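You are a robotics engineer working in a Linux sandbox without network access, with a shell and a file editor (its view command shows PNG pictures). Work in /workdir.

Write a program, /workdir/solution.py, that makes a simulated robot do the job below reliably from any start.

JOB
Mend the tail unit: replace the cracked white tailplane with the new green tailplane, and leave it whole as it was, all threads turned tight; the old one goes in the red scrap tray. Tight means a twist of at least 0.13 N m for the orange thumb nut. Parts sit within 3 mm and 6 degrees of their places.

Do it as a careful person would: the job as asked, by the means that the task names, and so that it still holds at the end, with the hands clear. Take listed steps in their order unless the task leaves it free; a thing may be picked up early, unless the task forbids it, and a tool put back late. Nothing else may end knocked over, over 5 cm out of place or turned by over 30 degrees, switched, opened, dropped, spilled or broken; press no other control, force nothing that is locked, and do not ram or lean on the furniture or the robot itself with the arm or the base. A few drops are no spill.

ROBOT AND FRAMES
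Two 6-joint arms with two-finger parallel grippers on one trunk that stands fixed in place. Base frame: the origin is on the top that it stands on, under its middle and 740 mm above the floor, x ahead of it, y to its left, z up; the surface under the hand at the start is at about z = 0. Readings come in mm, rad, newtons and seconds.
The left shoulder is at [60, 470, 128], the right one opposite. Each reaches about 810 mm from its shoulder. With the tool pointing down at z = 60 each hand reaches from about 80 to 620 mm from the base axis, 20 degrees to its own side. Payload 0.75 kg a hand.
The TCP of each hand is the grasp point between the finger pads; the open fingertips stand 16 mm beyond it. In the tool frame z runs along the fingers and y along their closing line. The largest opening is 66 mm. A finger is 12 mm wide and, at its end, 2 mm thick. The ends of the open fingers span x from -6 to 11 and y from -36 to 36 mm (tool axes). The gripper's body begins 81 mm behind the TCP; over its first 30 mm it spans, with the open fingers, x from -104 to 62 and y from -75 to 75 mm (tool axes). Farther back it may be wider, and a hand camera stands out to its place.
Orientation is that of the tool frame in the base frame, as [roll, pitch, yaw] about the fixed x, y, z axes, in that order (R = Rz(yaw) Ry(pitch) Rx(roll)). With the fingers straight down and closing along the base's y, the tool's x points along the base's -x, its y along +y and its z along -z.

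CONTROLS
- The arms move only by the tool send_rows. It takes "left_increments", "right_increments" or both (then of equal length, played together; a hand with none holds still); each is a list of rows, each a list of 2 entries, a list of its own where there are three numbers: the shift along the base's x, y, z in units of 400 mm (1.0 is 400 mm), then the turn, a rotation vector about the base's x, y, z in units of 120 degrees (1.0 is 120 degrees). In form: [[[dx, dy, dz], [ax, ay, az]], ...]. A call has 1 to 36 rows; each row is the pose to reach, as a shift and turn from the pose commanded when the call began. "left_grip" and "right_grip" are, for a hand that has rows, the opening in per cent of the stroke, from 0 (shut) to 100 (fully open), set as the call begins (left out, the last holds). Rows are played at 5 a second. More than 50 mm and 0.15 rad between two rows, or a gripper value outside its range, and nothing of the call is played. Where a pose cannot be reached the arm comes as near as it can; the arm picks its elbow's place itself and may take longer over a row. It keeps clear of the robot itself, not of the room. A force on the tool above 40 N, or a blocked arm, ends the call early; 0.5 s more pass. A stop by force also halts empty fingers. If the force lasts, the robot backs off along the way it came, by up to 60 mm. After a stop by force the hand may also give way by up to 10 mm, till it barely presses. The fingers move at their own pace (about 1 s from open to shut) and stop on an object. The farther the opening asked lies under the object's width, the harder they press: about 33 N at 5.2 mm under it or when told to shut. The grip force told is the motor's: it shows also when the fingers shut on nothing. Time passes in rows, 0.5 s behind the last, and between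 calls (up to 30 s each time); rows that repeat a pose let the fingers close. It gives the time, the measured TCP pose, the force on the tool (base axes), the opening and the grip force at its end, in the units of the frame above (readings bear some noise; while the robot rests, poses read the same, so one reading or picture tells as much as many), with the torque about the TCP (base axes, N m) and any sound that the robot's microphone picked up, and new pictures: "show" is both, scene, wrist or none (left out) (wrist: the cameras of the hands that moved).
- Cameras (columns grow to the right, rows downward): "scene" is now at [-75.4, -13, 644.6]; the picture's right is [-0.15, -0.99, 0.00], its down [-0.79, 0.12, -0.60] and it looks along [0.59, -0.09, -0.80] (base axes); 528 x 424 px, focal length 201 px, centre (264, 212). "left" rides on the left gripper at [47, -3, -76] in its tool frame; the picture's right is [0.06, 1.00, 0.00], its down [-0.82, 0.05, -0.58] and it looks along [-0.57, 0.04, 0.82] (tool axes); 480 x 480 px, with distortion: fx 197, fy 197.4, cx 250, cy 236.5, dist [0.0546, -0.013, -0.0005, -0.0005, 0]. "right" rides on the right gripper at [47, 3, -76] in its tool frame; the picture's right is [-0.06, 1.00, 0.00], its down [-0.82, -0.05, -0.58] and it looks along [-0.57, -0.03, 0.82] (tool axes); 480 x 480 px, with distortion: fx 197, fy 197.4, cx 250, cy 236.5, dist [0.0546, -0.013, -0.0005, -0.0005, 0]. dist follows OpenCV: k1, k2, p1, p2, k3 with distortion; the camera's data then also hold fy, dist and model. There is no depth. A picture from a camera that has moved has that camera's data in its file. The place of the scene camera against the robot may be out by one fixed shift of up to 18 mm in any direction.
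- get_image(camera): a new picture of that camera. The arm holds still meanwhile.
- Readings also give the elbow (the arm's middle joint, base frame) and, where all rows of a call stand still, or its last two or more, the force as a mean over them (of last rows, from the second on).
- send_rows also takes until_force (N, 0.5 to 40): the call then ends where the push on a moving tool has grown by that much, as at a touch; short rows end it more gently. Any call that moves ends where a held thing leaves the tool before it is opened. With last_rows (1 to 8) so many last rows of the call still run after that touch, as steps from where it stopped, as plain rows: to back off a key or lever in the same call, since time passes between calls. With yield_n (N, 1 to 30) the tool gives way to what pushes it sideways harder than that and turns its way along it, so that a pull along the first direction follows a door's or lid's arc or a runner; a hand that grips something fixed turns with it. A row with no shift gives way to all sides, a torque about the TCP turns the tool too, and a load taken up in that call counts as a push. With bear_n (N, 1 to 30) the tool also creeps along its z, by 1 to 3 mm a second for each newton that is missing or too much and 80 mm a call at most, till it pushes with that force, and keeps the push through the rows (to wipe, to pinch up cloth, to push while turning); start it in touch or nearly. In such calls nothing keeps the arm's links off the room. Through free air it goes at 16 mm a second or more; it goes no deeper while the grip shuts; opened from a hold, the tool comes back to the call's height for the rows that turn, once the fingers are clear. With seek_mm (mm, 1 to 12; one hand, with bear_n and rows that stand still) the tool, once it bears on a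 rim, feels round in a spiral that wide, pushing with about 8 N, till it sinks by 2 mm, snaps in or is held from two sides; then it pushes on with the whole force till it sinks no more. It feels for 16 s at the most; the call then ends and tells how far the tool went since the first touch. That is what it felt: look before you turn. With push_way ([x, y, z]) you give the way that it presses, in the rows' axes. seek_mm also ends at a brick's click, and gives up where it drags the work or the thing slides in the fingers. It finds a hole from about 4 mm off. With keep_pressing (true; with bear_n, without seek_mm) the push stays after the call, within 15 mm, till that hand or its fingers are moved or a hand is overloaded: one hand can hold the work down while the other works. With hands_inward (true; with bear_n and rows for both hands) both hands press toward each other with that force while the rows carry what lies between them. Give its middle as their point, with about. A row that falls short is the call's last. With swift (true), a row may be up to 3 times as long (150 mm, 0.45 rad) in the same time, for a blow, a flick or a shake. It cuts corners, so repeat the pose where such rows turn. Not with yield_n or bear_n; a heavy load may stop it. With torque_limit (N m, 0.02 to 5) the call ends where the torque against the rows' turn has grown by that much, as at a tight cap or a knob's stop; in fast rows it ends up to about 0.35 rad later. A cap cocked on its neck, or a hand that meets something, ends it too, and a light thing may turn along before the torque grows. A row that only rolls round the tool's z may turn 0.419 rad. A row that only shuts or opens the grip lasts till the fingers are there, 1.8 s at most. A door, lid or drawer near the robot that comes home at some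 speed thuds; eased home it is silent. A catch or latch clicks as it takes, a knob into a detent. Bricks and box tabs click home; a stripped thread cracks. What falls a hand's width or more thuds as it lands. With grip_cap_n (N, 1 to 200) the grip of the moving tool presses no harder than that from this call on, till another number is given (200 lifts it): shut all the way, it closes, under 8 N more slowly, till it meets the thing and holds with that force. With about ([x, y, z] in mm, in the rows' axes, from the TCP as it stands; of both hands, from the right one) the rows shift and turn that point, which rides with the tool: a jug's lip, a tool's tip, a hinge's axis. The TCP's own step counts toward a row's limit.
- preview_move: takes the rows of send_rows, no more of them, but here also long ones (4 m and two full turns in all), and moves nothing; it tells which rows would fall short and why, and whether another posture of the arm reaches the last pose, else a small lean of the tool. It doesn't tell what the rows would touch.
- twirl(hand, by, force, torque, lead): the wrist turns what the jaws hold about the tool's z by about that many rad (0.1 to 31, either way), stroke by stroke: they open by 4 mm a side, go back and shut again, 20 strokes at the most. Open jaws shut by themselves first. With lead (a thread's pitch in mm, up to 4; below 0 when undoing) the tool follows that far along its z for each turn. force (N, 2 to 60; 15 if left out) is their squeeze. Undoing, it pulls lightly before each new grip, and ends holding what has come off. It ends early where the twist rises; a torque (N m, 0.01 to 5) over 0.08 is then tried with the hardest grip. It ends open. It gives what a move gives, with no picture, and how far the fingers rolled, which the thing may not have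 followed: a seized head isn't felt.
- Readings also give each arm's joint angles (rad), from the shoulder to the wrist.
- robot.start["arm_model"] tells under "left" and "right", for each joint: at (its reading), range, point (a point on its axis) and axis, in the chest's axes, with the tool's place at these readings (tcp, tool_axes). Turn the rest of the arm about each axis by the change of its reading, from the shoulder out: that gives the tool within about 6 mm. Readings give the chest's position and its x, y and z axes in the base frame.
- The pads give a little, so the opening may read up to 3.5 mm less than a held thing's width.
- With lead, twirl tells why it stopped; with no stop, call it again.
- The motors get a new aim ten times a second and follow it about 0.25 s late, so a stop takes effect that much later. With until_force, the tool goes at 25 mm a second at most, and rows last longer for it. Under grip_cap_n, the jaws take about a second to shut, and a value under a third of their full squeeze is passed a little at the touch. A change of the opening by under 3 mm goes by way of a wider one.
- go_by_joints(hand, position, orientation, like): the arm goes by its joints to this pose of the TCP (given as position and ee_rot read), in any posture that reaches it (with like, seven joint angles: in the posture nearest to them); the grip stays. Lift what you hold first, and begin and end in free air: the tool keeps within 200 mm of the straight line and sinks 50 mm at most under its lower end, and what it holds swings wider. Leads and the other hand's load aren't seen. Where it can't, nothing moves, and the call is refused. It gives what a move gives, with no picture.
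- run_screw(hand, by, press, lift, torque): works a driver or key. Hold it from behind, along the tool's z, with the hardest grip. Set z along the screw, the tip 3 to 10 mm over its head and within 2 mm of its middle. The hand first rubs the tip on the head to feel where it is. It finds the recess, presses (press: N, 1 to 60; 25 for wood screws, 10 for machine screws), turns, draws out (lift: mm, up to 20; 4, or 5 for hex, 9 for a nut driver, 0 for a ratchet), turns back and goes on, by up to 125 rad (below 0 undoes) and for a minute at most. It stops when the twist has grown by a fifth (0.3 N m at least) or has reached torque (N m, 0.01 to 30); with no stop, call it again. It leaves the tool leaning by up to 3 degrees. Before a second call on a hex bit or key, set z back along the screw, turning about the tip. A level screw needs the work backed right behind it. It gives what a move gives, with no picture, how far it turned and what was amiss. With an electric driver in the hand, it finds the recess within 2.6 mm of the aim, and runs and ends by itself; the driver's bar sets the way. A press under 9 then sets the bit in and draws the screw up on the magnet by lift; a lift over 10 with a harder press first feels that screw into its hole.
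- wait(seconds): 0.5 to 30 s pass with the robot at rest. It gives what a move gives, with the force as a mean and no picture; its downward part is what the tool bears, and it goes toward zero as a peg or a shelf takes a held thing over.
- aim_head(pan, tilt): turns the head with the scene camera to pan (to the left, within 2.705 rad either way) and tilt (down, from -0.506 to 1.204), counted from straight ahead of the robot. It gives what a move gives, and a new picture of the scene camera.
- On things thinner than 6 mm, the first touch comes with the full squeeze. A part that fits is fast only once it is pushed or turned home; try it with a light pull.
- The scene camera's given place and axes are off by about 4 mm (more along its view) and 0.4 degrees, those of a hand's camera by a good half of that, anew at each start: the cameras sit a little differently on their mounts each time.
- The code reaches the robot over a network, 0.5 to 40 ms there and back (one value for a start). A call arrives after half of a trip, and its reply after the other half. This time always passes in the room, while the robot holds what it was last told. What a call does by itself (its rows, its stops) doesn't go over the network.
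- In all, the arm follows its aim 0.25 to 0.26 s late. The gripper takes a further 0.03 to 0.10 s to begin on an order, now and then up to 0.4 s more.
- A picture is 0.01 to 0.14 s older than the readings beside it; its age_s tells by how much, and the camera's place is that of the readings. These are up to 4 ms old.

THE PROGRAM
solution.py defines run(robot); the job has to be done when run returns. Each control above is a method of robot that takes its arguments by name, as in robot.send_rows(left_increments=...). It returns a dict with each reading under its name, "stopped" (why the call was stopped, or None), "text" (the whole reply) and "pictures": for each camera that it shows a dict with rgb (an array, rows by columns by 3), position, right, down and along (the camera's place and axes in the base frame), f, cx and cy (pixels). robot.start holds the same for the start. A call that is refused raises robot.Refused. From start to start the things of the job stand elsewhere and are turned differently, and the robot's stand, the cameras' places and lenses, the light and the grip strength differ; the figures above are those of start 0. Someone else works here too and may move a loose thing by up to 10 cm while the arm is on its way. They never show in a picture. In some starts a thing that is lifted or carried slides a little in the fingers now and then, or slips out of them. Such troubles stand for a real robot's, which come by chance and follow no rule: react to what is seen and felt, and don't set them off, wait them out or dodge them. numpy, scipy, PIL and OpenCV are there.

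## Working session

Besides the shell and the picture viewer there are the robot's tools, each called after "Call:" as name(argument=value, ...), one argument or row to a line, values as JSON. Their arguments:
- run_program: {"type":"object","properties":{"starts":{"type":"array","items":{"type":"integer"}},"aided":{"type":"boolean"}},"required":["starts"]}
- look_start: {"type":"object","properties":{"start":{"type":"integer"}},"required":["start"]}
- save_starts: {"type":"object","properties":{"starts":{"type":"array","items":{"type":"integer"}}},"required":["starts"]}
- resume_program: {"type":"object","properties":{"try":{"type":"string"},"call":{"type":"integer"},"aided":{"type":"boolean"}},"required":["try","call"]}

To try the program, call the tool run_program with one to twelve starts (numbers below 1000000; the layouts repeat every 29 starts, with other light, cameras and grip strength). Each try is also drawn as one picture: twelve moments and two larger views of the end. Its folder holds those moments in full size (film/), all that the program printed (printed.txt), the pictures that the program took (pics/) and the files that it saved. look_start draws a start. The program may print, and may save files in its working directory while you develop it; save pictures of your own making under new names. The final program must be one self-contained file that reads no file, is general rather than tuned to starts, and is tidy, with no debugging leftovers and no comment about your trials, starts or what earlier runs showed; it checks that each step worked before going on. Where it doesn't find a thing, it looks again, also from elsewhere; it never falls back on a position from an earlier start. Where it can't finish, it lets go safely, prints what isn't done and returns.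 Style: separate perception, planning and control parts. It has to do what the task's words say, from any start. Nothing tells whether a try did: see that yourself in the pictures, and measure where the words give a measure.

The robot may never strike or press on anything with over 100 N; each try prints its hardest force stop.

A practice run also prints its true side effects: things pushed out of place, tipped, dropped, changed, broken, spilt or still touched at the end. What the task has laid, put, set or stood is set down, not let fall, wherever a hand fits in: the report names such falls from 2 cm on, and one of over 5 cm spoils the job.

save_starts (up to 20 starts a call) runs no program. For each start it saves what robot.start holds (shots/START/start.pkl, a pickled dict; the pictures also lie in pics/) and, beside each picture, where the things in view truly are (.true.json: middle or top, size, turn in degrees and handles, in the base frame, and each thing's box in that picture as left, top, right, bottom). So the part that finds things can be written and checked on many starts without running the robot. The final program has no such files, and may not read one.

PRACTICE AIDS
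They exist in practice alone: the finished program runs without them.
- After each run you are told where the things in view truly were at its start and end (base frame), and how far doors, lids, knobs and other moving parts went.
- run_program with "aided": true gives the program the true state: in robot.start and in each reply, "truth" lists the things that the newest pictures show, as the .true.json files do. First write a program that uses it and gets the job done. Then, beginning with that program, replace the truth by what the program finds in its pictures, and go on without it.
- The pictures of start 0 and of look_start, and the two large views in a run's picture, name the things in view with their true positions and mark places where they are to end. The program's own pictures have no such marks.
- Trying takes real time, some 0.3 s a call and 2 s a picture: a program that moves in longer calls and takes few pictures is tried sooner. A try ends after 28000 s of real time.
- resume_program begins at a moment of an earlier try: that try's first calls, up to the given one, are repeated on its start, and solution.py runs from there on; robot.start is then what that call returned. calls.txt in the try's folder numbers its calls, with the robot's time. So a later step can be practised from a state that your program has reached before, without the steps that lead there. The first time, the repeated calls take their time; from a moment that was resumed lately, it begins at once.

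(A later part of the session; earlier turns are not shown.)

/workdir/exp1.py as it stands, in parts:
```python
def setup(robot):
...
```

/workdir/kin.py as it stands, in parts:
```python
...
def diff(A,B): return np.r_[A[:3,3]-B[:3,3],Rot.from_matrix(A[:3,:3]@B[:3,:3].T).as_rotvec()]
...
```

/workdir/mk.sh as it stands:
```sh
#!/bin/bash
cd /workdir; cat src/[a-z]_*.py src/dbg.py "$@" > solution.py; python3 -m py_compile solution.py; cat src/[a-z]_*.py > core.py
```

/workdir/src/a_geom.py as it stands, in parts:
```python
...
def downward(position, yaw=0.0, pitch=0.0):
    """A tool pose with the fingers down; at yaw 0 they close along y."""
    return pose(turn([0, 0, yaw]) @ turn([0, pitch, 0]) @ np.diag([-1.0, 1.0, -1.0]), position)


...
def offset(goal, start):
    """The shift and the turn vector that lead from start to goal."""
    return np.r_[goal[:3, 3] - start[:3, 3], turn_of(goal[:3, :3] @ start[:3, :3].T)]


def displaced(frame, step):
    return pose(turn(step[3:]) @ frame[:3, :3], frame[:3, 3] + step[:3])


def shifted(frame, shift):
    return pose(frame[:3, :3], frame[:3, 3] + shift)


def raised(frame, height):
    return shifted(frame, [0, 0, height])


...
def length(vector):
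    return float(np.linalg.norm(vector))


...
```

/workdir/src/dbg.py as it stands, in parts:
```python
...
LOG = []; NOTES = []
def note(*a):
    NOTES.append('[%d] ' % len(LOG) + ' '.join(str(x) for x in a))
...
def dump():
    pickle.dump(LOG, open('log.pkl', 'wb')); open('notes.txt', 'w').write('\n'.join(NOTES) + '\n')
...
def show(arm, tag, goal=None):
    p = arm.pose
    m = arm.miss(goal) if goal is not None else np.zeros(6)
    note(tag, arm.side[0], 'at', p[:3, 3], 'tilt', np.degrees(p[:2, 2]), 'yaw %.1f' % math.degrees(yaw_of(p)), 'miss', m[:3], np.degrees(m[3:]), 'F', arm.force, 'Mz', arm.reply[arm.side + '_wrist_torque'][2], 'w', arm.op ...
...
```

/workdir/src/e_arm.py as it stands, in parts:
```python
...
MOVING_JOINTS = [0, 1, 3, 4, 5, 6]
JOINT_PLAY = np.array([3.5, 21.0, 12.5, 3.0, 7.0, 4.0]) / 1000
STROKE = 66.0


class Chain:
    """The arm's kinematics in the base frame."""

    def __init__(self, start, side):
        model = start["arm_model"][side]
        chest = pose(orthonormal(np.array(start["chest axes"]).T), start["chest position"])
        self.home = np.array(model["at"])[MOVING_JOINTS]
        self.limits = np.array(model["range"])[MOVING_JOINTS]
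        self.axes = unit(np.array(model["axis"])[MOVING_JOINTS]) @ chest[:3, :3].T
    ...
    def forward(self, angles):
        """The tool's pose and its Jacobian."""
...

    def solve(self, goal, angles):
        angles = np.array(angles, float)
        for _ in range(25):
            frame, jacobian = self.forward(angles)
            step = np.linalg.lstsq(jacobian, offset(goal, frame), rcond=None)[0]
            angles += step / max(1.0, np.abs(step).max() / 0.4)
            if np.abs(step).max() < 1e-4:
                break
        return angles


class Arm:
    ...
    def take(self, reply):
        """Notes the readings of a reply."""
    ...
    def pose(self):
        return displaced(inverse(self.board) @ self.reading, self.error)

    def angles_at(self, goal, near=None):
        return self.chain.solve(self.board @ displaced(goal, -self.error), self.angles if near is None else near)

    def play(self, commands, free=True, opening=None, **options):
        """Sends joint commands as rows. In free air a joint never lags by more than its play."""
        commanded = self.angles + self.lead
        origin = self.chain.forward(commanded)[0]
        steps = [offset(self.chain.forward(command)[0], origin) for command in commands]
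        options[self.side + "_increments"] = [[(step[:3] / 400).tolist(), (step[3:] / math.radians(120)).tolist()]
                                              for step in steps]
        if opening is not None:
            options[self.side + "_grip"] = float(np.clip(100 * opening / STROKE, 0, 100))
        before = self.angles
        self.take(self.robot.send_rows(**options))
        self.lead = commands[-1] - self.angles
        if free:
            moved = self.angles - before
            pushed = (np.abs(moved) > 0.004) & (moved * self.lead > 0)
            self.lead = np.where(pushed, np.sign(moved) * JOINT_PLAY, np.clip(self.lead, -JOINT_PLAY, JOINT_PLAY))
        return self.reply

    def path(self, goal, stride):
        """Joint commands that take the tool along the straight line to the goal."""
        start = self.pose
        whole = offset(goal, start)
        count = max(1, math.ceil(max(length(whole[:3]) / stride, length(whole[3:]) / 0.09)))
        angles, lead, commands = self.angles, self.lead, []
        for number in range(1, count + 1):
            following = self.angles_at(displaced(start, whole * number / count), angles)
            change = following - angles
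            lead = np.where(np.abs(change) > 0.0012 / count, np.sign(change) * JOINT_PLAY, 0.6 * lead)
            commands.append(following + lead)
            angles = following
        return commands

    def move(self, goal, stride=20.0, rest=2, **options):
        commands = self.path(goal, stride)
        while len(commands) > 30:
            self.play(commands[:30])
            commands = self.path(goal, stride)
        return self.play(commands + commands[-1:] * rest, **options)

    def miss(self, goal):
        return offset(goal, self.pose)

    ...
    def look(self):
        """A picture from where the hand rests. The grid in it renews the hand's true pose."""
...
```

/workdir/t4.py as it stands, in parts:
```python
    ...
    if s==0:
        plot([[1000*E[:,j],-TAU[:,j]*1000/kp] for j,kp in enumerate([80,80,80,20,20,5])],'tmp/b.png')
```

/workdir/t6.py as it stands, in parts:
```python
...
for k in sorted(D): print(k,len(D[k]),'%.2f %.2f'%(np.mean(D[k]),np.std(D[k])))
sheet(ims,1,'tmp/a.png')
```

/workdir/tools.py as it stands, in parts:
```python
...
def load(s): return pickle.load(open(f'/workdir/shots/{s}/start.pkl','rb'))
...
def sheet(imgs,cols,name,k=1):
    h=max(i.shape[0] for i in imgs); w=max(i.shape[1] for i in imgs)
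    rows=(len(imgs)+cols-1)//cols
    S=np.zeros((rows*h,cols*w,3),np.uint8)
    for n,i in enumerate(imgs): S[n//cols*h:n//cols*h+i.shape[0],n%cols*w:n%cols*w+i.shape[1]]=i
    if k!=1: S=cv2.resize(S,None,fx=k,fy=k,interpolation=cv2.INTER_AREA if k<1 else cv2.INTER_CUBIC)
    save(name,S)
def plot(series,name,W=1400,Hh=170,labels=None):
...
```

```bash
cd /workdir; cat $(ls -d runs/*/ | tail -1)notes.txt
```

```text
[1] mount left [0.73 0.17 0.45]
[1] mount right [ 0.52  2.77 -1.54]
[3] mv r at [-21. -26. 165.] tilt [ 0.   -0.21] yaw 0.2 miss [1. 0. 5.] [ 0.21  0.   -0.21] F [-2.5 -5.6 -2.1] Mz 0.01 w 66.1 None t 5.8
[4] look True r at [-22.22 -26.63 166.66] tilt [-1.4   0.24] yaw 2.0 miss [2.22 0.63 3.34] [-0.26 -1.39 -2.01] F [-2.2 -6.2 -1. ] Mz 0.01 w 66.1 None t 6.5
[5]  it r at [-18.52 -25.13 170.36] tilt [0.37 0.23] yaw -0.1 miss [-1.48 -0.87 -0.36] [-0.23  0.37  0.13] F [-2.4 -6.5 -2.5] Mz 0.01 w 66.1 None t 7.7
[6]  it r at [-22.12 -28.23 165.56] tilt [-0.02 -0.96] yaw 0.2 miss [2.12 2.23 4.44] [ 0.96 -0.02 -0.21] F [0.8 2.  1.4] Mz 0.0 w 66.1 None t 8.9
[7]  it r at [-19.92 -24.13 168.46] tilt [0.2  0.36] yaw 0.2 miss [-0.08 -1.87  1.54] [-0.36  0.2  -0.21] F [-2.  -3.  -2.1] Mz 0.01 w 66.1 None t 10.0
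[8] look True r at [-19.71 -24.23 168.46] tilt [0.14 0.36] yaw 0.1 miss [-0.29 -1.77  1.54] [-0.36  0.14 -0.12] F [-2.5 -2.1 -1.2] Mz -0.01 w 66.1 None t 10.7
[9] mv r at [-21.01 -27.33 127.16] tilt [-0.03  0.18] yaw -0.3 miss [1.01 1.33 2.84] [-0.18 -0.03  0.34] F [1.  1.1 1.6] Mz 0.04 w 66.1 None t 12.1
[10] look True r at [-20.99 -27.   126.9 ] tilt [0.02 0.21] yaw -0.4 miss [0.99 1.   3.1 ] [-0.21  0.02  0.39] F [-0.1  0.4  1.3] Mz 0.02 w 66.1 None t 12.9
[11]  it r at [-20.79 -26.4  127.2 ] tilt [-0.1  -0.18] yaw 0.0 miss [0.79 0.4  2.8 ] [ 0.18 -0.1  -0.01] F [-2.4 -6.8 -1.7] Mz 0.02 w 66.1 None t 14.1
[12]  it r at [-20.19 -25.4  131.6 ] tilt [-0.1  -0.06] yaw 0.0 miss [ 0.19 -0.6  -1.6 ] [ 0.06 -0.1  -0.01] F [-0.4  0.5 -3.2] Mz -0.02 w 66.1 None t 15.2
[13]  it r at [-21.29 -29.1  127.4 ] tilt [-0.32 -0.58] yaw 0.0 miss [1.29 3.1  2.6 ] [ 0.58 -0.33 -0.02] F [3.3 6.8 0. ] Mz 0.01 w 66.1 None t 16.3
[14] look True r at [-21.51 -29.41 127.47] tilt [-0.32 -0.55] yaw 0.0 miss [1.51 3.41 2.53] [ 0.55 -0.32 -0.03] F [2.3 6.1 0.6] Mz -0.04 w 66.1 None t 17.1
[15] mv r at [-21.01 -28.91 100.67] tilt [-0.32 -0.72] yaw 0.1 miss [1.01 2.91 3.33] [ 0.72 -0.32 -0.09] F [-0.9 -0.8 15.2] Mz 0.08 w 31.1 None t 18.4
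[16] look True r at [-21.08 -28.38 100.66] tilt [-0.34 -0.63] yaw -0.1 miss [1.08 2.38 3.34] [ 0.63 -0.34  0.14] F [-1.5 -1.2 14.4] Mz 0.07 w 31.1 None t 19.2
[17]  it r at [-18.18 -22.68 106.36] tilt [0.46 0.82] yaw 0.4 miss [-1.82 -3.32 -2.36] [-0.82  0.46 -0.37] F [-0.5  0.3 -2.5] Mz 0.01 w 31.9 None t 20.4
[18]  it r at [-20.78 -28.38 100.46] tilt [-0.23 -0.34] yaw 0.0 miss [0.78 2.38 3.54] [ 0.34 -0.23 -0.03] F [3.3 7.1 1.1] Mz 0.01 w 32.2 None t 21.5
[19]  it r at [-19.98 -28.18 101.26] tilt [-0.18 -0.64] yaw -0.4 miss [-0.02  2.18  2.74] [ 0.64 -0.17  0.43] F [-3.6 -5.8 -1.6] Mz 0.03 w 31.9 None t 22.7
[20] look True r at [-19.96 -28.31 101.24] tilt [-0.06 -0.64] yaw -0.4 miss [-0.04  2.31  2.76] [ 0.64 -0.06  0.45] F [-2.  -5.6 -0.8] Mz -0.02 w 31.9 None t 23.4
[21] grip r at [-20.46 -26.71 101.14] tilt [ 0.05 -0.3 ] yaw -0.4 miss [0.46 0.71 2.86] [0.3  0.05 0.39] F [-1.4 -2.8 -0.2] Mz 0.01 w 20.2 None t 26.0
[22] look r at [-20.23 -26.58 101.3 ] tilt [-0.06 -0.3 ] yaw -0.4 miss [0.23 0.58 2.7 ] [ 0.3  -0.06  0.42] F [ 0.1 -3.2 -0.8] Mz -0.01 w 20.2 None t 26.7
[23] twirl r at [-19.83 -26.98 109.9 ] tilt [-0.42 -0.92] yaw -151.7 miss [-0.17  0.98 -5.9 ] [  0.86   1.08 151.67] F [1.6 2.9 0.1] Mz -0.02 w 51.8 None t 57.7
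[23] fingers rolled: -6.283 | strokes: 3
[24] look r at [-20.12 -27.04 109.6 ] tilt [-0.76 -0.99] yaw -151.6 miss [ 0.12  1.04 -5.6 ] [  1.34   1.06 151.62] F [1.2 2.2 1.5] Mz 0.01 w 51.8 None t 58.4
[24] [[270.0, 25.0, 93.0], [270.0, -27.0, 94.0]]
[25] twirl r at [-20.42 -26.84 112.5 ] tilt [-0.77 -1.19] yaw -152.9 miss [ 0.42  0.84 -8.5 ] [  1.41   1.34 152.94] F [1.7 1.6 1.1] Mz -0.02 w 30.8 None t 92.3
[25] fingers rolled: -6.283 | strokes: 3
[26] look r at [-20.59 -26.97 112.57] tilt [-0.79 -1.21] yaw -152.8 miss [ 0.59  0.97 -8.57] [  1.45   1.36 152.84] F [1.5 2.3 1.1] Mz 0.01 w 30.8 None t 93.0
[26] [[270.0, 25.0, 93.0], [270.0, -27.0, 95.0]]
[27] twirl r at [-18.49 -26.57 116.97] tilt [-0.75 -1.  ] yaw 104.7 miss [ -1.51   0.57 -12.97] [   0.01   -1.44 -104.7 ] F [-1.  -1.8 -1.1] Mz 0.0 w 0.0 the grip shut on nothing t 152.6
[27] fingers rolled: -6.021 | strokes: 3 | stopped: the grip shut on nothing
[28] look r at [-18.19 -26.71 117.24] tilt [-0.81 -0.7 ] yaw 104.8 miss [ -1.81   0.71 -13.24] [  -0.25   -1.21 -104.81] F [-2.1 -1.3 -0.5] Mz 0.0 w 0.0 None t 153.3
[28] [[271.0, 25.0, 93.0], [270.0, -27.0, 95.0]]
[29] twirl r at [-18.19 -26.61 117.34] tilt [-0.84 -0.59] yaw 104.9 miss [ -1.81   0.61 -13.34] [  -0.35   -1.12 -104.87] F [-0.6 -1.9 -0.2] Mz -0.01 w 0.0 the jaws are shut, and hold nothing t 155.4
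[29] fingers rolled: 0.0 | strokes: 0 | stopped: the jaws are shut, and hold nothing
[30] look r at [-18.29 -26.64 117.4 ] tilt [-0.8  -0.69] yaw 104.8 miss [ -1.71   0.64 -13.4 ] [  -0.25   -1.19 -104.82] F [-1.2 -1.  -0.1] Mz -0.01 w 0.0 None t 156.1
[30] [[271.0, 25.0, 93.0], [270.0, -27.0, 95.0]]
[31] twirl r at [-18.29 -26.54 117.4 ] tilt [-0.91 -0.72] yaw 104.8 miss [ -1.71   0.54 -13.4 ] [  -0.33   -1.3  -104.82] F [-1.8 -1.3  0. ] Mz 0.01 w 0.0 the jaws are shut, and hold nothing t 158.2
[31] fingers rolled: 0.0 | strokes: 0 | stopped: the jaws are shut, and hold nothing
[32] look r at [-18.27 -26.59 117.52] tilt [-0.84 -0.69] yaw 104.8 miss [ -1.73   0.59 -13.52] [  -0.28   -1.22 -104.82] F [ 0.2 -0.9  0.1] Mz 0.0 w 0.0 None t 159.0
[32] [[271.0, 25.0, 93.0], [270.0, -27.0, 95.0]]
[33] twirl r at [-18.27 -26.59 117.52] tilt [-0.84 -0.69] yaw 104.8 miss [ -1.73   0.59 -13.52] [  -0.28   -1.22 -104.82] F [-0.4 -0.7 -0.9] Mz -0.01 w 0.0 the jaws are shut, and hold nothing t 161.1
[33] fingers rolled: 0.0 | strokes: 0 | stopped: the jaws are shut, and hold nothing
[34] look r at [-18.34 -26.54 117.57] tilt [-0.85 -0.71] yaw 104.8 miss [ -1.66   0.54 -13.57] [  -0.28   -1.24 -104.82] F [-0.4 -0.8 -0.5] Mz 0.02 w 0.0 None t 161.8
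[34] [[271.0, 25.0, 93.0], [270.0, -27.0, 95.0]]
[35] twirl r at [-18.34 -26.54 117.67] tilt [-0.85 -0.71] yaw 104.8 miss [ -1.66   0.54 -13.67] [  -0.28   -1.24 -104.82] F [-0.8 -1.2 -1.4] Mz 0.01 w 0.0 the jaws are shut, and hold nothing t 163.9
[35] fingers rolled: 0.0 | strokes: 0 | stopped: the jaws are shut, and hold nothing
[36] look r at [-18.41 -26.56 117.62] tilt [-0.85 -0.7 ] yaw 104.8 miss [ -1.59   0.56 -13.62] [  -0.29   -1.24 -104.82] F [-0.3  0.3 -0.5] Mz 0.0 w 0.0 None t 164.6
[36] [[271.0, 25.0, 93.0], [270.0, -27.0, 95.0]]
[37] twirl r at [-18.41 -26.56 117.62] tilt [-0.82 -0.81] yaw 104.8 miss [ -1.59   0.56 -13.62] [  -0.18   -1.32 -104.83] F [-0.2 -0.5 -0.3] Mz 0.0 w 0.0 the jaws are shut, and hold nothing t 166.7
[37] fingers rolled: 0.0 | strokes: 0 | stopped: the jaws are shut, and hold nothing
[38] look r at [-18.42 -26.51 117.62] tilt [-0.88 -0.73] yaw 104.8 miss [ -1.58   0.51 -13.62] [  -0.29   -1.28 -104.83] F [-0.2 -0.5  0.6] Mz 0.0 w 0.0 None t 167.4
[38] [[271.0, 25.0, 93.0], [270.0, -27.0, 95.0]]
[40] look r at [-17.96 -25.81 153.64] tilt [-0.44  0.33] yaw 104.9 miss [ -2.04  -0.19 -49.64] [  -0.64   -0.02 -104.87] F [-0.6 -0.1 -3.3] Mz 0.04 w 0.0 None t 169.6
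[40] [[271.0, 25.0, 93.0], [270.0, -27.0, 95.0]]
```

```bash
cd /workdir; sed -n '/^def setup/,/^    return arms/p' exp1.py > exp0.py; cat > exp2.py <<'EOF'
def experiment(robot):
    L, R = setup(robot)
    rng = np.random.default_rng(1); out = []
    L.move(downward([0, 290, 230])); R.take(L.reply)
    for A, g in ((R, downward([-20, -26, 165])), (R, downward([-70, -200, 80])), (L, downward([-20, 0, 165], -math.pi / 2))):
        A.take(LOG[-1][2])
        A.move(raised(g, 40)); A.move(g)
        base = A.angles.copy(); cmd = A.angles + A.lead; rec = [(cmd.copy(), A.angles.copy(), A.reply['clock'], A.force)]
        x = (cmd - base) / JOINT_PLAY; sgn = np.ones(6)
        for i in range(130):
            if i < 70:
                amp = 2.6 - 2.0 * (i / 70)
                x = x + sgn * 0.33
                sgn = np.where(x > amp, -1, np.where(x < -amp, 1, sgn))
            else:
                x = np.clip(x + rng.normal(size=6) * 1.2 - 0.3 * x, -2.2, 2.2)
            new = base + x * JOINT_PLAY
            A.lead = cmd - A.angles
            A.play([new] * 3, free=False); cmd = new
            rec.append((cmd.copy(), A.angles.copy(), A.reply['clock'], A.force))
        out.append(rec)
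        A.lead = np.clip(A.lead, -JOINT_PLAY, JOINT_PLAY)
        A.move(raised(A.pose, 60))
    pickle.dump(out, open('rec.pkl', 'wb'))
EOF
./mk.sh exp0.py exp2.py
```

```text
(no output)
```

Call:
run_program(
  starts=[0,3],
  aided=true,
)

```text
start 0: the program ran to its end; ended at 466 s after 400 calls; force stops 0; side effects: none; picture: runs/007_start0/film.png
truly, at the start (base frame, mm): new green tailplane middle [345.0, 250.0, 33.0], turned -90.0 degrees; orange thumb nut middle [270.0, 26.0, 93.0], turned -90.0 degrees; orange thumb nut middle [270.0, -26.0, 93.0], turned -90.0 degrees; cracked white tailplane middle [270.0, 0.0, 82.0], turned -90.0 degrees; tail scrap top [365.0, -235.0, 13.0], turned -90.0 degrees; red scrap tray middle [365.0, -235.0, 24.0], turned -90.0 degrees; tail boom middle [276.0, 0.0, 78.0], turned -90.0 degrees; tail repair board middle [290.0, 0.0, 15.0], turned -90.0 degrees; tail leaflet middle [551.0, -12.0, 133.0], turned -88.0 degrees
truly, at the end (base frame, mm): new green tailplane middle [345.0, 250.0, 33.0], turned -90.0 degrees; orange thumb nut middle [270.0, 26.0, 93.0], turned -90.0 degrees; orange thumb nut middle [270.0, -26.0, 93.0], turned -90.0 degrees; cracked white tailplane middle [270.0, 0.0, 82.0], turned -90.0 degrees; tail scrap top [365.0, -235.0, 13.0], turned -90.0 degrees; tail boom middle [276.0, 0.0, 78.0], turned -90.0 degrees; tail repair board middle [290.0, 0.0, 15.0], turned -90.0 degrees; red scrap tray middle [365.0, -235.0, 24.0], turned -90.0 degrees; tail leaflet middle [551.0, -12.0, 133.0], turned -88.0 degrees

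start 3: the program ran to its end; ended at 458 s after 400 calls; force stops 0; side effects: none; picture: runs/007_start3/film.png
truly, at the start (base frame, mm): new green tailplane middle [395.0, 200.0, 33.0], turned -90.0 degrees; orange thumb nut middle [320.0, -24.0, 93.0], turned -90.0 degrees; orange thumb nut middle [320.0, -76.0, 93.0], turned -90.0 degrees; cracked white tailplane middle [320.0, -50.0, 82.0], turned -90.0 degrees; tail scrap top [415.0, -285.0, 13.0], turned -90.0 degrees; tail boom middle [326.0, -50.0, 78.0], turned -90.0 degrees; tail repair board middle [340.0, -50.0, 15.0], turned -90.0 degrees; tail leaflet middle [598.0, -34.0, 133.0], turned -92.0 degrees; red scrap tray middle [415.0, -285.0, 24.0], turned -90.0 degrees
truly, at the end (base frame, mm): new green tailplane middle [395.0, 200.0, 33.0], turned -90.0 degrees; orange thumb nut middle [320.0, -24.0, 93.0], turned -90.0 degrees; orange thumb nut middle [320.0, -76.0, 93.0], turned -90.0 degrees; cracked white tailplane middle [320.0, -50.0, 82.0], turned -90.0 degrees; tail scrap top [415.0, -285.0, 13.0], turned -90.0 degrees; tail boom middle [326.0, -50.0, 78.0], turned -90.0 degrees; red scrap tray middle [415.0, -285.0, 24.0], turned -90.0 degrees; tail repair board middle [340.0, -50.0, 15.0], turned -90.0 degrees; tail leaflet middle [598.0, -34.0, 133.0], turned -92.0 degrees
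```

```bash
cd /workdir; cat > t10.py <<'EOF'
from tools import *
import sys
out=pickle.load(open('runs/007_start0/rec.pkl','rb'))
rec=out[0]
C=np.array([r[0] for r in rec])*1000;Q=np.array([r[1] for r in rec])*1000
plot([[Q[:,j]-Q[0,j],C[:,j]-Q[0,j]] for j in range(6)],'tmp/a.png')
ims=[]
for rec in out:
  C=np.array([r[0] for r in rec])*1000;Q=np.array([r[1] for r in rec])*1000
  for j in range(5):
    im=np.full((280,280,3),255,np.uint8); q=Q[:,j]-Q[:,j].mean(); e=C[:,j]-Q[:,j]
    sc=130/max(np.abs(q).max(),np.abs(e).max())
    p=np.column_stack([140+q*sc,140-e*sc]).astype(int)
    cv2.polylines(im,[p[70:]],False,(200,200,255),1,cv2.LINE_AA)
    for pp in p[70:]: cv2.circle(im,tuple(int(a) for a in pp),2,(0,0,255),-1)
    cv2.polylines(im,[p[:71]],False,(255,0,0),1,cv2.LINE_AA)
    cv2.putText(im,'J%d +-%.0f'%(j+1,130/sc),(2,12),0,0.45,(0,0,0)); im[-1]=0; im[:,-1]=0; ims.append(im)
sheet(ims,5,'tmp/b.png')
EOF
python3 t10.py
```

```text
(no output)
```

View /workdir/tmp/a.png

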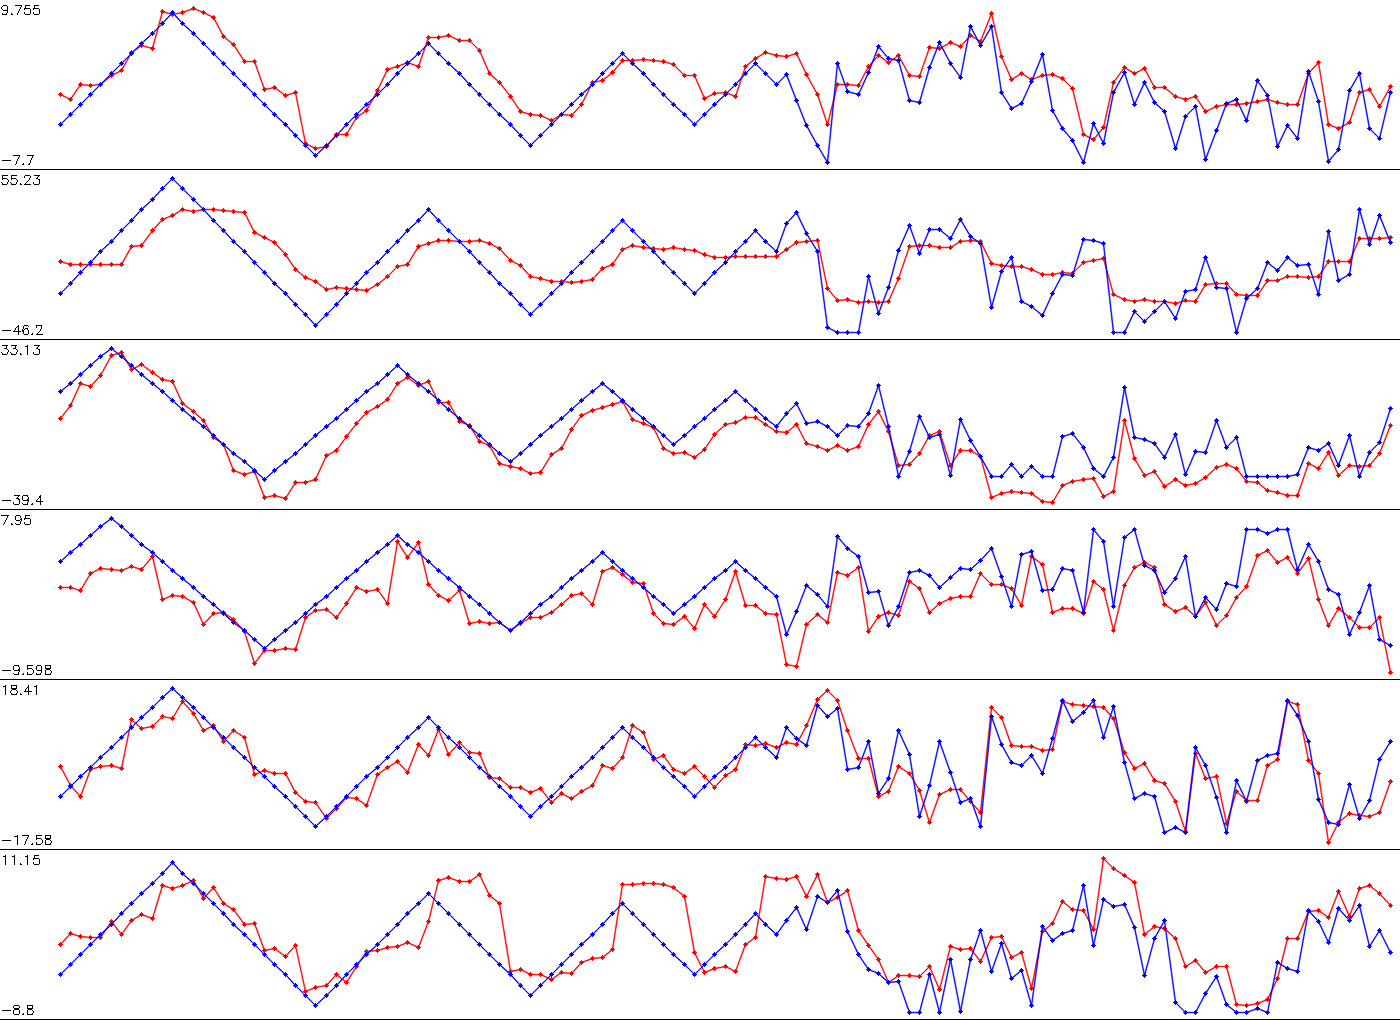

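View /workdir/tmp/b.png

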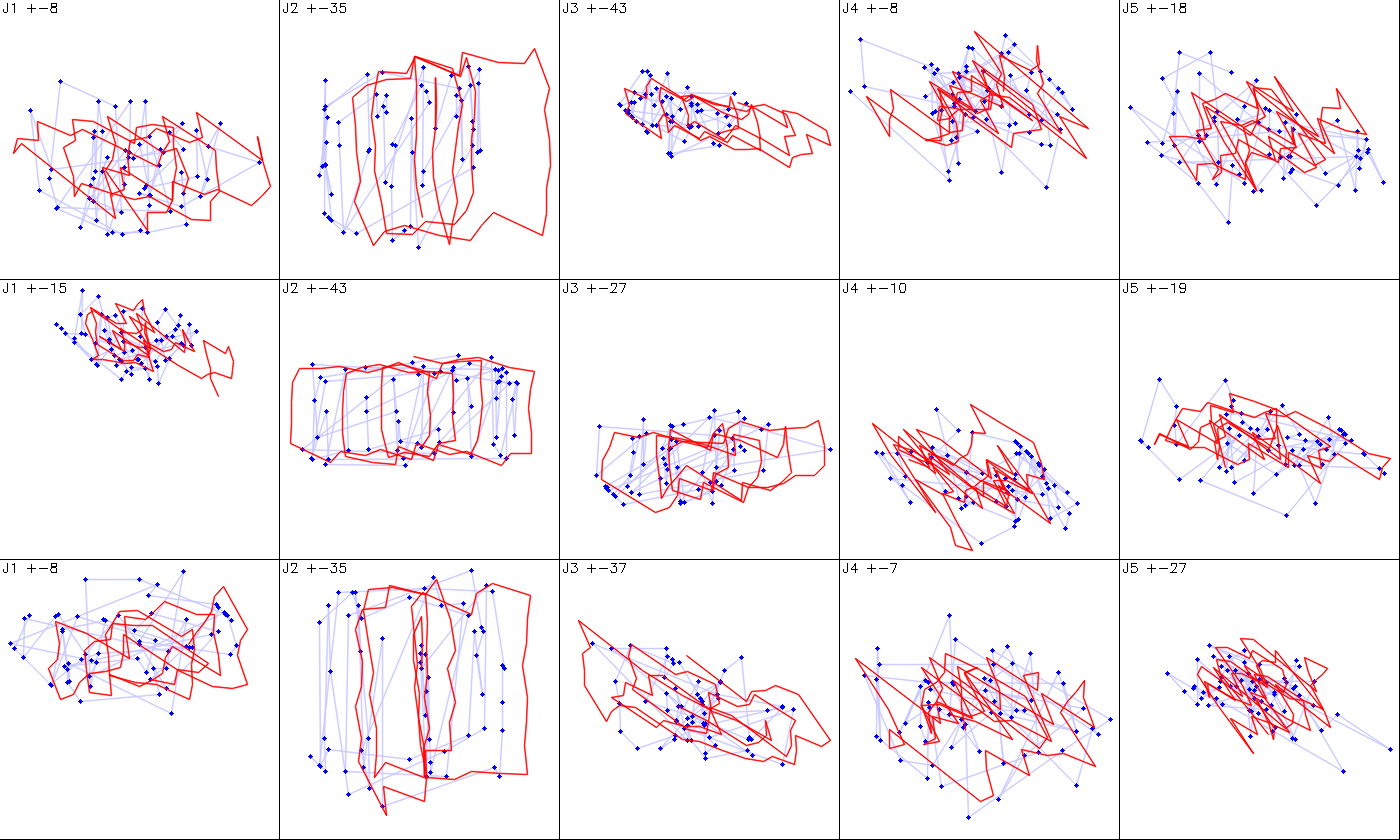

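```bash
cd /workdir; ls . src runs; cat > t10.py <<'EOF'
from tools import *
np.set_printoptions(precision=1,suppress=True,linewidth=200)
for s in (0,3):
  out=pickle.load(open(f'runs/007_start{s}/rec.pkl','rb'))
  for rec in out:
    C=np.array([r[0] for r in rec])*1000;Q=np.array([r[1] for r in rec])*1000
    res=[]
    for j in range(6):
        best=None
        for d in np.arange(0,30,0.5):
            x=Q[0,j]*0+C[0,j]; X=[]
            for c in C[:,j]:
                x=np.clip(x,c-d,c+d); X.append(x)
            e=np.diff(np.array(X)-Q[:,j])[10:]
            if best is None or e.std()<best[1]: best=(d,e.std())
        res.append(best)
    print(s,'q',Q[0]/1000,'d',np.array(res)[:,0],'step err',np.array(res)[:,1])
EOF
python3 t10.py
```

```text
.:
__pycache__
core.py
exp0.py
exp1.py
exp2.py
explib.py
kin.py
mk.sh
pics
runs
shots
solution.py
src
start0
t1.py
t10.py
t2.py
t3.py
t4.py
t5.py
t6.py
t7.py
t8.py
t9.py
tmp
tools.py
vis.py

runs:
002_start1
004_start0
005_start0
005_start3
005_start4
006_start0
007_start0
007_start3

src:
a_geom.py
b_view.py
dbg.py
e_arm.py
0 q [1.1 0.5 1.1 0.  1.6 1.1] d [ 2.5 20.   6.5  2.   4.   2. ] step err [1.2 2.3 4.4 2.1 3.8 2.4]
0 q [ 1.  -0.1  2.1  0.   1.   1. ] d [ 2.5 14.   6.5  1.   3.   3. ] step err [1.5 2.6 2.6 2.2 2.7 3.8]
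0 q [ 1.1  0.6  0.9  0.   1.6 -0.4] d [ 1.5 24.5  4.5  3.   2.   2. ] step err [1.2 2.9 6.7 1.8 5.5 2.4]
3 q [ 1.   0.4  1.2 -0.   1.5  1. ] d [ 2.5 21.5  8.5  0.5  2.5  4.5] step err [1.1 2.2 3.9 2.  4.  2.4]
3 q [ 0.8 -0.1  2.2  0.   1.   0.8] d [ 2.5 15.   7.5  1.   3.   1. ] step err [1.4 1.9 2.2 1.8 2.9 2.5]
3 q [ 1.1  0.8  0.6  0.   1.8 -0.5] d [ 2.5 29.5  1.   1.5  1.5  3. ] step err [ 1.   4.6 15.2  2.   8.8  2.5]
```

```bash
cd /workdir; python3 - <<'EOF'
s=open('src/e_arm.py').read()
s=s.replace("JOINT_PLAY = np.array([3.5, 21.0, 12.5, 3.0, 7.0, 4.0]) / 1000\n","SHOULDER = 1\nSCALE = [1.0]\n")
s=s.replace('''class Chain:''','''def joint_play(angles):
    """Half the dead band of each joint; the shoulder's grows with the reach."""
    lean = angles[SHOULDER]
    k = SCALE[0]
    return np.array([2.3 * k, 14.5 + 8 * lean + 12 * lean ** 2, 6.5 * k, 1.5 * k, 3.0 * k, 2.5 * k]) / 1000


class Chain:''')
s=s.replace('''    def solve(self, goal, angles):
        angles = np.array(angles, float)
        for _ in range(25):
            frame, jacobian = self.forward(angles)
            step = np.linalg.lstsq(jacobian, offset(goal, frame), rcond=None)[0]
''','''    def solve(self, goal, angles, still_shoulder=False):
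        """Joint angles for a pose. With the shoulder kept still, the tool leans a little instead."""
        angles = np.array(angles, float)
        weights = np.array([1, 1, 0.15, 25, 25, 25]) if still_shoulder else np.ones(6)
        for _ in range(25):
            frame, jacobian = self.forward(angles)
            if still_shoulder:
                jacobian[:, SHOULDER] = 0
            step = np.linalg.lstsq(jacobian * weights[:, None], offset(goal, frame) * weights, rcond=None)[0]
''')
s=s.replace('''    def angles_at(self, goal, near=None):
        return self.chain.solve(self.board @ displaced(goal, -self.error), self.angles if near is None else near)
''','''    def angles_at(self, goal, near=None, still_shoulder=False):
        return self.chain.solve(self.board @ displaced(goal, -self.error), self.angles if near is None else near,
                                still_shoulder)
''')
s=s.replace('''            moved = self.angles - before
            pushed = (np.abs(moved) > 0.004) & (moved * self.lead > 0)
            self.lead = np.where(pushed, np.sign(moved) * JOINT_PLAY, np.clip(self.lead, -JOINT_PLAY, JOINT_PLAY))
''','''            moved, play = self.angles - before, joint_play(self.angles)
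            pushed = (np.abs(moved) > 0.008) & (moved * (commands[-1] - commanded) > 0)
            self.lead = np.where(pushed, np.sign(moved) * play, np.clip(self.lead, -play, play))
''')
s=s.replace("def path(self, goal, stride):","def path(self, goal, stride, still_shoulder=False):")
s=s.replace('''            following = self.angles_at(displaced(start, whole * number / count), angles)
            change = following - angles
            lead = np.where(np.abs(change) > 0.0012 / count, np.sign(change) * JOINT_PLAY, 0.6 * lead)
''','''            following = self.angles_at(displaced(start, whole * number / count), angles, still_shoulder)
            change = following - angles
            lead = np.where(np.abs(change) > 0.001 / count, np.sign(change) * joint_play(following), lead)
            if still_shoulder:
                lead[SHOULDER] = 0.0
''')
s=s.replace('''    def move(self, goal, stride=20.0, rest=2, **options):
        commands = self.path(goal, stride)
''','''    def move(self, goal, stride=20.0, rest=2, still_shoulder=False, **options):
        commands = self.path(goal, stride, still_shoulder)
''')
open('src/e_arm.py','w').write(s)
EOF
cat > exp2.py <<'EOF'
def experiment(robot):
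    L, R = setup(robot)
    rng = np.random.default_rng(1); out = []
    L.move(downward([0, 290, 230])); R.take(L.reply)
    for A, g in ((R, downward([-20, 26, 150])), (L, downward([-20, 0, 150], -math.pi / 2))):
        A.take(LOG[-1][2])
        A.move(raised(g, 40)); A.look(); A.move(g); show(A, 'coarse', g); A.move(g); show(A, 'coarse', g)
        for k in (0.0, 0.5, 1.0):
            SCALE[0] = k; E = []
            for i in range(10):
                t = shifted(g, rng.normal(size=3) * 1.5); e = []
                for it in range(4):
                    A.move(t, still_shoulder=True); m = A.miss(t); e.append([length(m[:2]), abs(m[2]), math.degrees(length(m[3:]))])
                E.append(e)
            E = np.array(E); note(A.side, k, 'rms xy', np.sqrt((E[:, :, 0] ** 2).mean(0)), 'best', E[:, :, 0].min(1), 'z', E[:, :, 1].mean(0), 'tilt', E[:, :, 2].mean(0))
        for i in range(3):
            for h in (25, 0):
                A.move(raised(g, h), stride=6, still_shoulder=True); show(A, 'vert still', raised(g, h))
        for i in range(3):
            for h in (25, 0):
                A.move(raised(g, h), stride=6); show(A, 'vert', raised(g, h))
        A.move(raised(A.pose, 60)); A.move(downward([-20, -250 if A is R else 250, 220]))
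EOF
./mk.sh exp0.py exp2.py
```

```text
(no output)
```

Call:
run_program(
  starts=[3],
  aided=true,
)

```text
start 3: the program ran to its end; ended at 342 s after 277 calls; force stops 0; side effects: none; picture: runs/008_start3/film.png
truly, at the start (base frame, mm): new green tailplane middle [395.0, 200.0, 33.0], turned -90.0 degrees; orange thumb nut middle [320.0, -24.0, 93.0], turned -90.0 degrees; orange thumb nut middle [320.0, -76.0, 93.0], turned -90.0 degrees; cracked white tailplane middle [320.0, -50.0, 82.0], turned -90.0 degrees; tail scrap top [415.0, -285.0, 13.0], turned -90.0 degrees; tail boom middle [326.0, -50.0, 78.0], turned -90.0 degrees; tail repair board middle [340.0, -50.0, 15.0], turned -90.0 degrees; tail leaflet middle [598.0, -34.0, 133.0], turned -92.0 degrees; red scrap tray middle [415.0, -285.0, 24.0], turned -90.0 degrees
truly, at the end (base frame, mm): new green tailplane middle [395.0, 200.0, 33.0], turned -90.0 degrees; orange thumb nut middle [320.0, -24.0, 93.0], turned -90.0 degrees; orange thumb nut middle [320.0, -76.0, 93.0], turned -90.0 degrees; cracked white tailplane middle [320.0, -50.0, 82.0], turned -90.0 degrees; tail scrap top [415.0, -285.0, 13.0], turned -90.0 degrees; red scrap tray middle [415.0, -285.0, 24.0], turned -90.0 degrees; tail boom middle [326.0, -50.0, 78.0], turned -90.0 degrees; tail repair board middle [340.0, -50.0, 15.0], turned -90.0 degrees; tail leaflet middle [598.0, -34.0, 133.0], turned -92.0 degrees
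```

```bash
cd /workdir; cat $(ls -d runs/*/ | tail -1)notes.txt | cut -c1-190
```

```text
[1] mount left [ 3.84 -2.03 -7.05]
[1] mount right [-1.39  0.69 -0.39]
[5] coarse r at [-20.49  25.01 154.48] tilt [0.14 0.12] yaw -0.0 miss [ 0.49  0.99 -4.48] [-0.12  0.14  0.04] F [5.  7.9 1.7] Mz -0.05 w 66.0 None t 8.1
[6] coarse r at [-20.69  24.41 147.08] tilt [-0.03 -0.22] yaw 0.2 miss [0.69 1.59 2.92] [ 0.22 -0.04 -0.18] F [0.9 1.3 2.4] Mz 0.0 w 66.0 None t 9.3
[46] right 0.0 rms xy [1.97 1.02 1.28 1.03] best [0.22 0.55 0.68 0.32 0.09 0.52 1.07 0.19 0.95 0.55] z [0.93 1.18 1.35 0.88] tilt [0.42 0.57 0.65 0.57]
[86] right 0.5 rms xy [1.14 1.14 1.05 0.98] best [0.48 0.16 0.64 0.43 0.65 0.4  0.76 0.72 0.23 0.6 ] z [1.08 1.14 0.92 0.67] tilt [0.45 0.42 0.51 0.45]
[126] right 1.0 rms xy [0.76 0.68 0.76 0.56] best [0.16 0.27 0.26 0.14 0.33 0.28 0.31 0.54 0.45 0.4 ] z [1.54 0.91 1.59 1.1 ] tilt [0.37 0.36 0.37 0.38]
[127] vert still r at [-20.09  26.11 175.68] tilt [0.03 0.11] yaw -0.2 miss [ 0.09 -0.11 -0.68] [-0.11  0.03  0.22] F [-3.7 -7.  -3.7] Mz 0.03 w 66.0 None t 145.4
[128] vert still r at [-18.99  26.31 151.88] tilt [ 0.03 -0.23] yaw -0.2 miss [-1.01 -0.31 -1.88] [0.23 0.03 0.16] F [1.2 3.5 2.6] Mz -0.01 w 66.0 None t 147.3
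[129] vert still r at [-20.19  25.41 175.58] tilt [-0.09 -0.1 ] yaw 0.2 miss [ 0.19  0.59 -0.58] [ 0.1  -0.09 -0.18] F [-3.6 -7.2 -3.7] Mz -0.03 w 66.0 None t 149.1
[130] vert still r at [-19.69  26.31 147.28] tilt [-0.15 -0.33] yaw 0.2 miss [-0.31 -0.31  2.72] [ 0.33 -0.15 -0.18] F [2.4 3.5 1.9] Mz 0.0 w 66.0 None t 151.0
[131] vert still r at [-20.09  26.81 177.28] tilt [-0.03  0.12] yaw -0.1 miss [ 0.09 -0.81 -2.28] [-0.12 -0.03  0.1 ] F [-3.3 -6.8 -3.3] Mz 0.0 w 66.0 None t 152.9
[132] vert still r at [-19.39  25.91 146.98] tilt [-0.15 -0.69] yaw -0.2 miss [-0.61  0.09  3.02] [ 0.69 -0.15  0.16] F [1.2 4.  1.6] Mz 0.02 w 66.0 None t 154.8
[133] vert r at [-20.79  25.81 175.38] tilt [-0.14 -0.29] yaw -0.2 miss [ 0.79  0.19 -0.38] [ 0.29 -0.14  0.16] F [2.  3.4 0.5] Mz -0.01 w 66.0 None t 156.8
[134] vert r at [-19.59  25.81 143.98] tilt [-0.49 -0.5 ] yaw 0.2 miss [-0.41  0.19  6.02] [ 0.5  -0.49 -0.23] F [4.3 8.  1.7] Mz -0.01 w 66.0 None t 158.7
[135] vert r at [-19.49  26.51 171.58] tilt [0.08 0.  ] yaw -0.0 miss [-0.51 -0.51  3.42] [-0.    0.08  0.05] F [-2.5 -4.4 -0.9] Mz 0.01 w 66.0 None t 160.8
[136] vert r at [-20.69  25.91 154.18] tilt [-0.15  0.  ] yaw -0.0 miss [ 0.69  0.09 -4.18] [-0.   -0.15  0.05] F [3.8 8.5 2.5] Mz 0.01 w 66.0 None t 162.6
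[137] vert r at [-20.29  25.91 169.78] tilt [-0.26 -0.4 ] yaw -0.0 miss [0.29 0.09 5.22] [ 0.4  -0.26  0.05] F [-5.4 -8.5 -3.8] Mz 0.02 w 66.0 None t 164.3
[138] vert r at [-19.89  26.11 155.58] tilt [0.37 0.41] yaw 0.1 miss [-0.11 -0.11 -5.58] [-0.41  0.37 -0.08] F [4.9 8.6 2.2] Mz -0.03 w 66.0 None t 166.0
[143] coarse l at [-28.66  17.85 138.84] tilt [-0.74  0.42] yaw -89.6 miss [  8.66 -17.85  11.16] [-0.43 -0.74 -0.36] F [-1.7  5.4 -0.9] Mz 0.02 w 66.0 None t 177.3
[144] coarse l at [-26.66  15.05 140.24] tilt [-0.02  0.25] yaw -90.7 miss [  6.66 -15.05   9.76] [-0.25 -0.02  0.67] F [-0.2 -0.1  2.3] Mz 0.01 w 66.0 None t 178.7
[184] left 0.0 rms xy [1.47 0.66 0.93 0.82] best [0.53 0.46 0.34 0.23 0.45 0.66 1.13 0.23 0.25 0.16] z [11.13  9.13 10.01 13.62] tilt [5.73 5.26 4.94 4.42]
[224] left 0.5 rms xy [1.49 1.21 0.77 0.84] best [0.3  0.99 0.55 0.62 0.44 0.33 0.18 0.65 0.31 0.48] z [11.18  9.75 14.6   7.23] tilt [4.4  5.24 3.98 4.97]
[264] left 1.0 rms xy [1.2  1.61 1.44 1.52] best [0.36 0.63 0.64 0.84 0.41 0.32 0.28 0.27 1.32 0.14] z [15.64 16.21 12.55 15.84] tilt [4.85 4.5  4.74 4.76]
[265] vert still l at [-21.46   0.65 139.34] tilt [ 1.84 -3.48] yaw -90.2 miss [ 1.46 -0.65 35.66] [3.48 1.85 0.29] F [-0.5  0.3 -1.6] Mz 0.01 w 66.0 None t 317.8
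[266] vert still l at [-20.56   0.55 155.14] tilt [ 2.59 -5.18] yaw -89.9 miss [ 0.56 -0.55 -5.14] [ 5.19  2.59 -0.01] F [-0.5  0.  -0.1] Mz -0.02 w 66.0 None t 319.1
[267] vert still l at [-19.66  -0.25 157.94] tilt [ 2.77 -5.75] yaw -89.7 miss [-0.34  0.25 17.06] [ 5.76  2.77 -0.15] F [-1.1  1.6  0.3] Mz -0.01 w 66.0 None t 320.9
[268] vert still l at [-20.16   0.95 155.14] tilt [ 2.46 -5.2 ] yaw -90.2 miss [ 0.16 -0.95 -5.14] [5.2  2.47 0.28] F [-0.5 -0.5  0.8] Mz 0.03 w 66.0 None t 322.2
[269] vert still l at [-19.06  -0.05 152.24] tilt [ 2.51 -5.2 ] yaw -90.2 miss [-0.94  0.05 22.76] [5.2  2.53 0.28] F [-0.1  0.3  1.4] Mz -0.01 w 66.0 None t 323.9
[270] vert still l at [-19.96   0.75 156.64] tilt [ 2.66 -5.35] yaw -89.7 miss [-0.04 -0.75 -6.64] [ 5.36  2.65 -0.13] F [ 0.3  0.5 -1.5] Mz -0.05 w 66.0 None t 325.2
[271] vert l at [-33.66  22.95 159.44] tilt [-0.09  0.42] yaw -90.1 miss [ 13.66 -22.95  15.56] [-0.42 -0.09  0.1 ] F [-1.5  2.2 -1.9] Mz 0.01 w 66.0 None t 327.0
[272] vert l at [-29.86  16.55 157.04] tilt [ 0.25 -0.78] yaw -89.9 miss [  9.86 -16.55  -7.04] [ 0.78  0.25 -0.14] F [-1.1  1.6  0.4] Mz 0.0 w 66.0 None t 328.2
[273] vert l at [-35.46  31.05 143.04] tilt [-0.85  1.63] yaw -89.9 miss [ 15.46 -31.05  31.96] [-1.63 -0.85 -0.13] F [ 3.3 -7.5  2.3] Mz -0.03 w 66.0 None t 330.3
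[274] vert l at [-33.06  26.35 124.44] tilt [-0.55  1.  ] yaw -90.0 miss [ 13.06 -26.35  25.56] [-1.   -0.55  0.04] F [ 5.  -9.9  1.6] Mz 0.01 w 66.0 None t 332.4
[275] vert l at [-30.36  19.55 171.24] tilt [ 0.54 -1.63] yaw -89.8 miss [ 10.36 -19.55   3.76] [ 1.64  0.54 -0.16] F [-0.8  2.5 -0.4] Mz 0.0 w 66.0 None t 334.0
[276] vert l at [-31.36  23.75 101.34] tilt [-1.09  2.61] yaw -90.6 miss [ 11.36 -23.75  48.66] [-2.6  -1.11  0.67] F [  5.9 -12.9  12.4] Mz -0.15 w 66.0 None t 336.2
```

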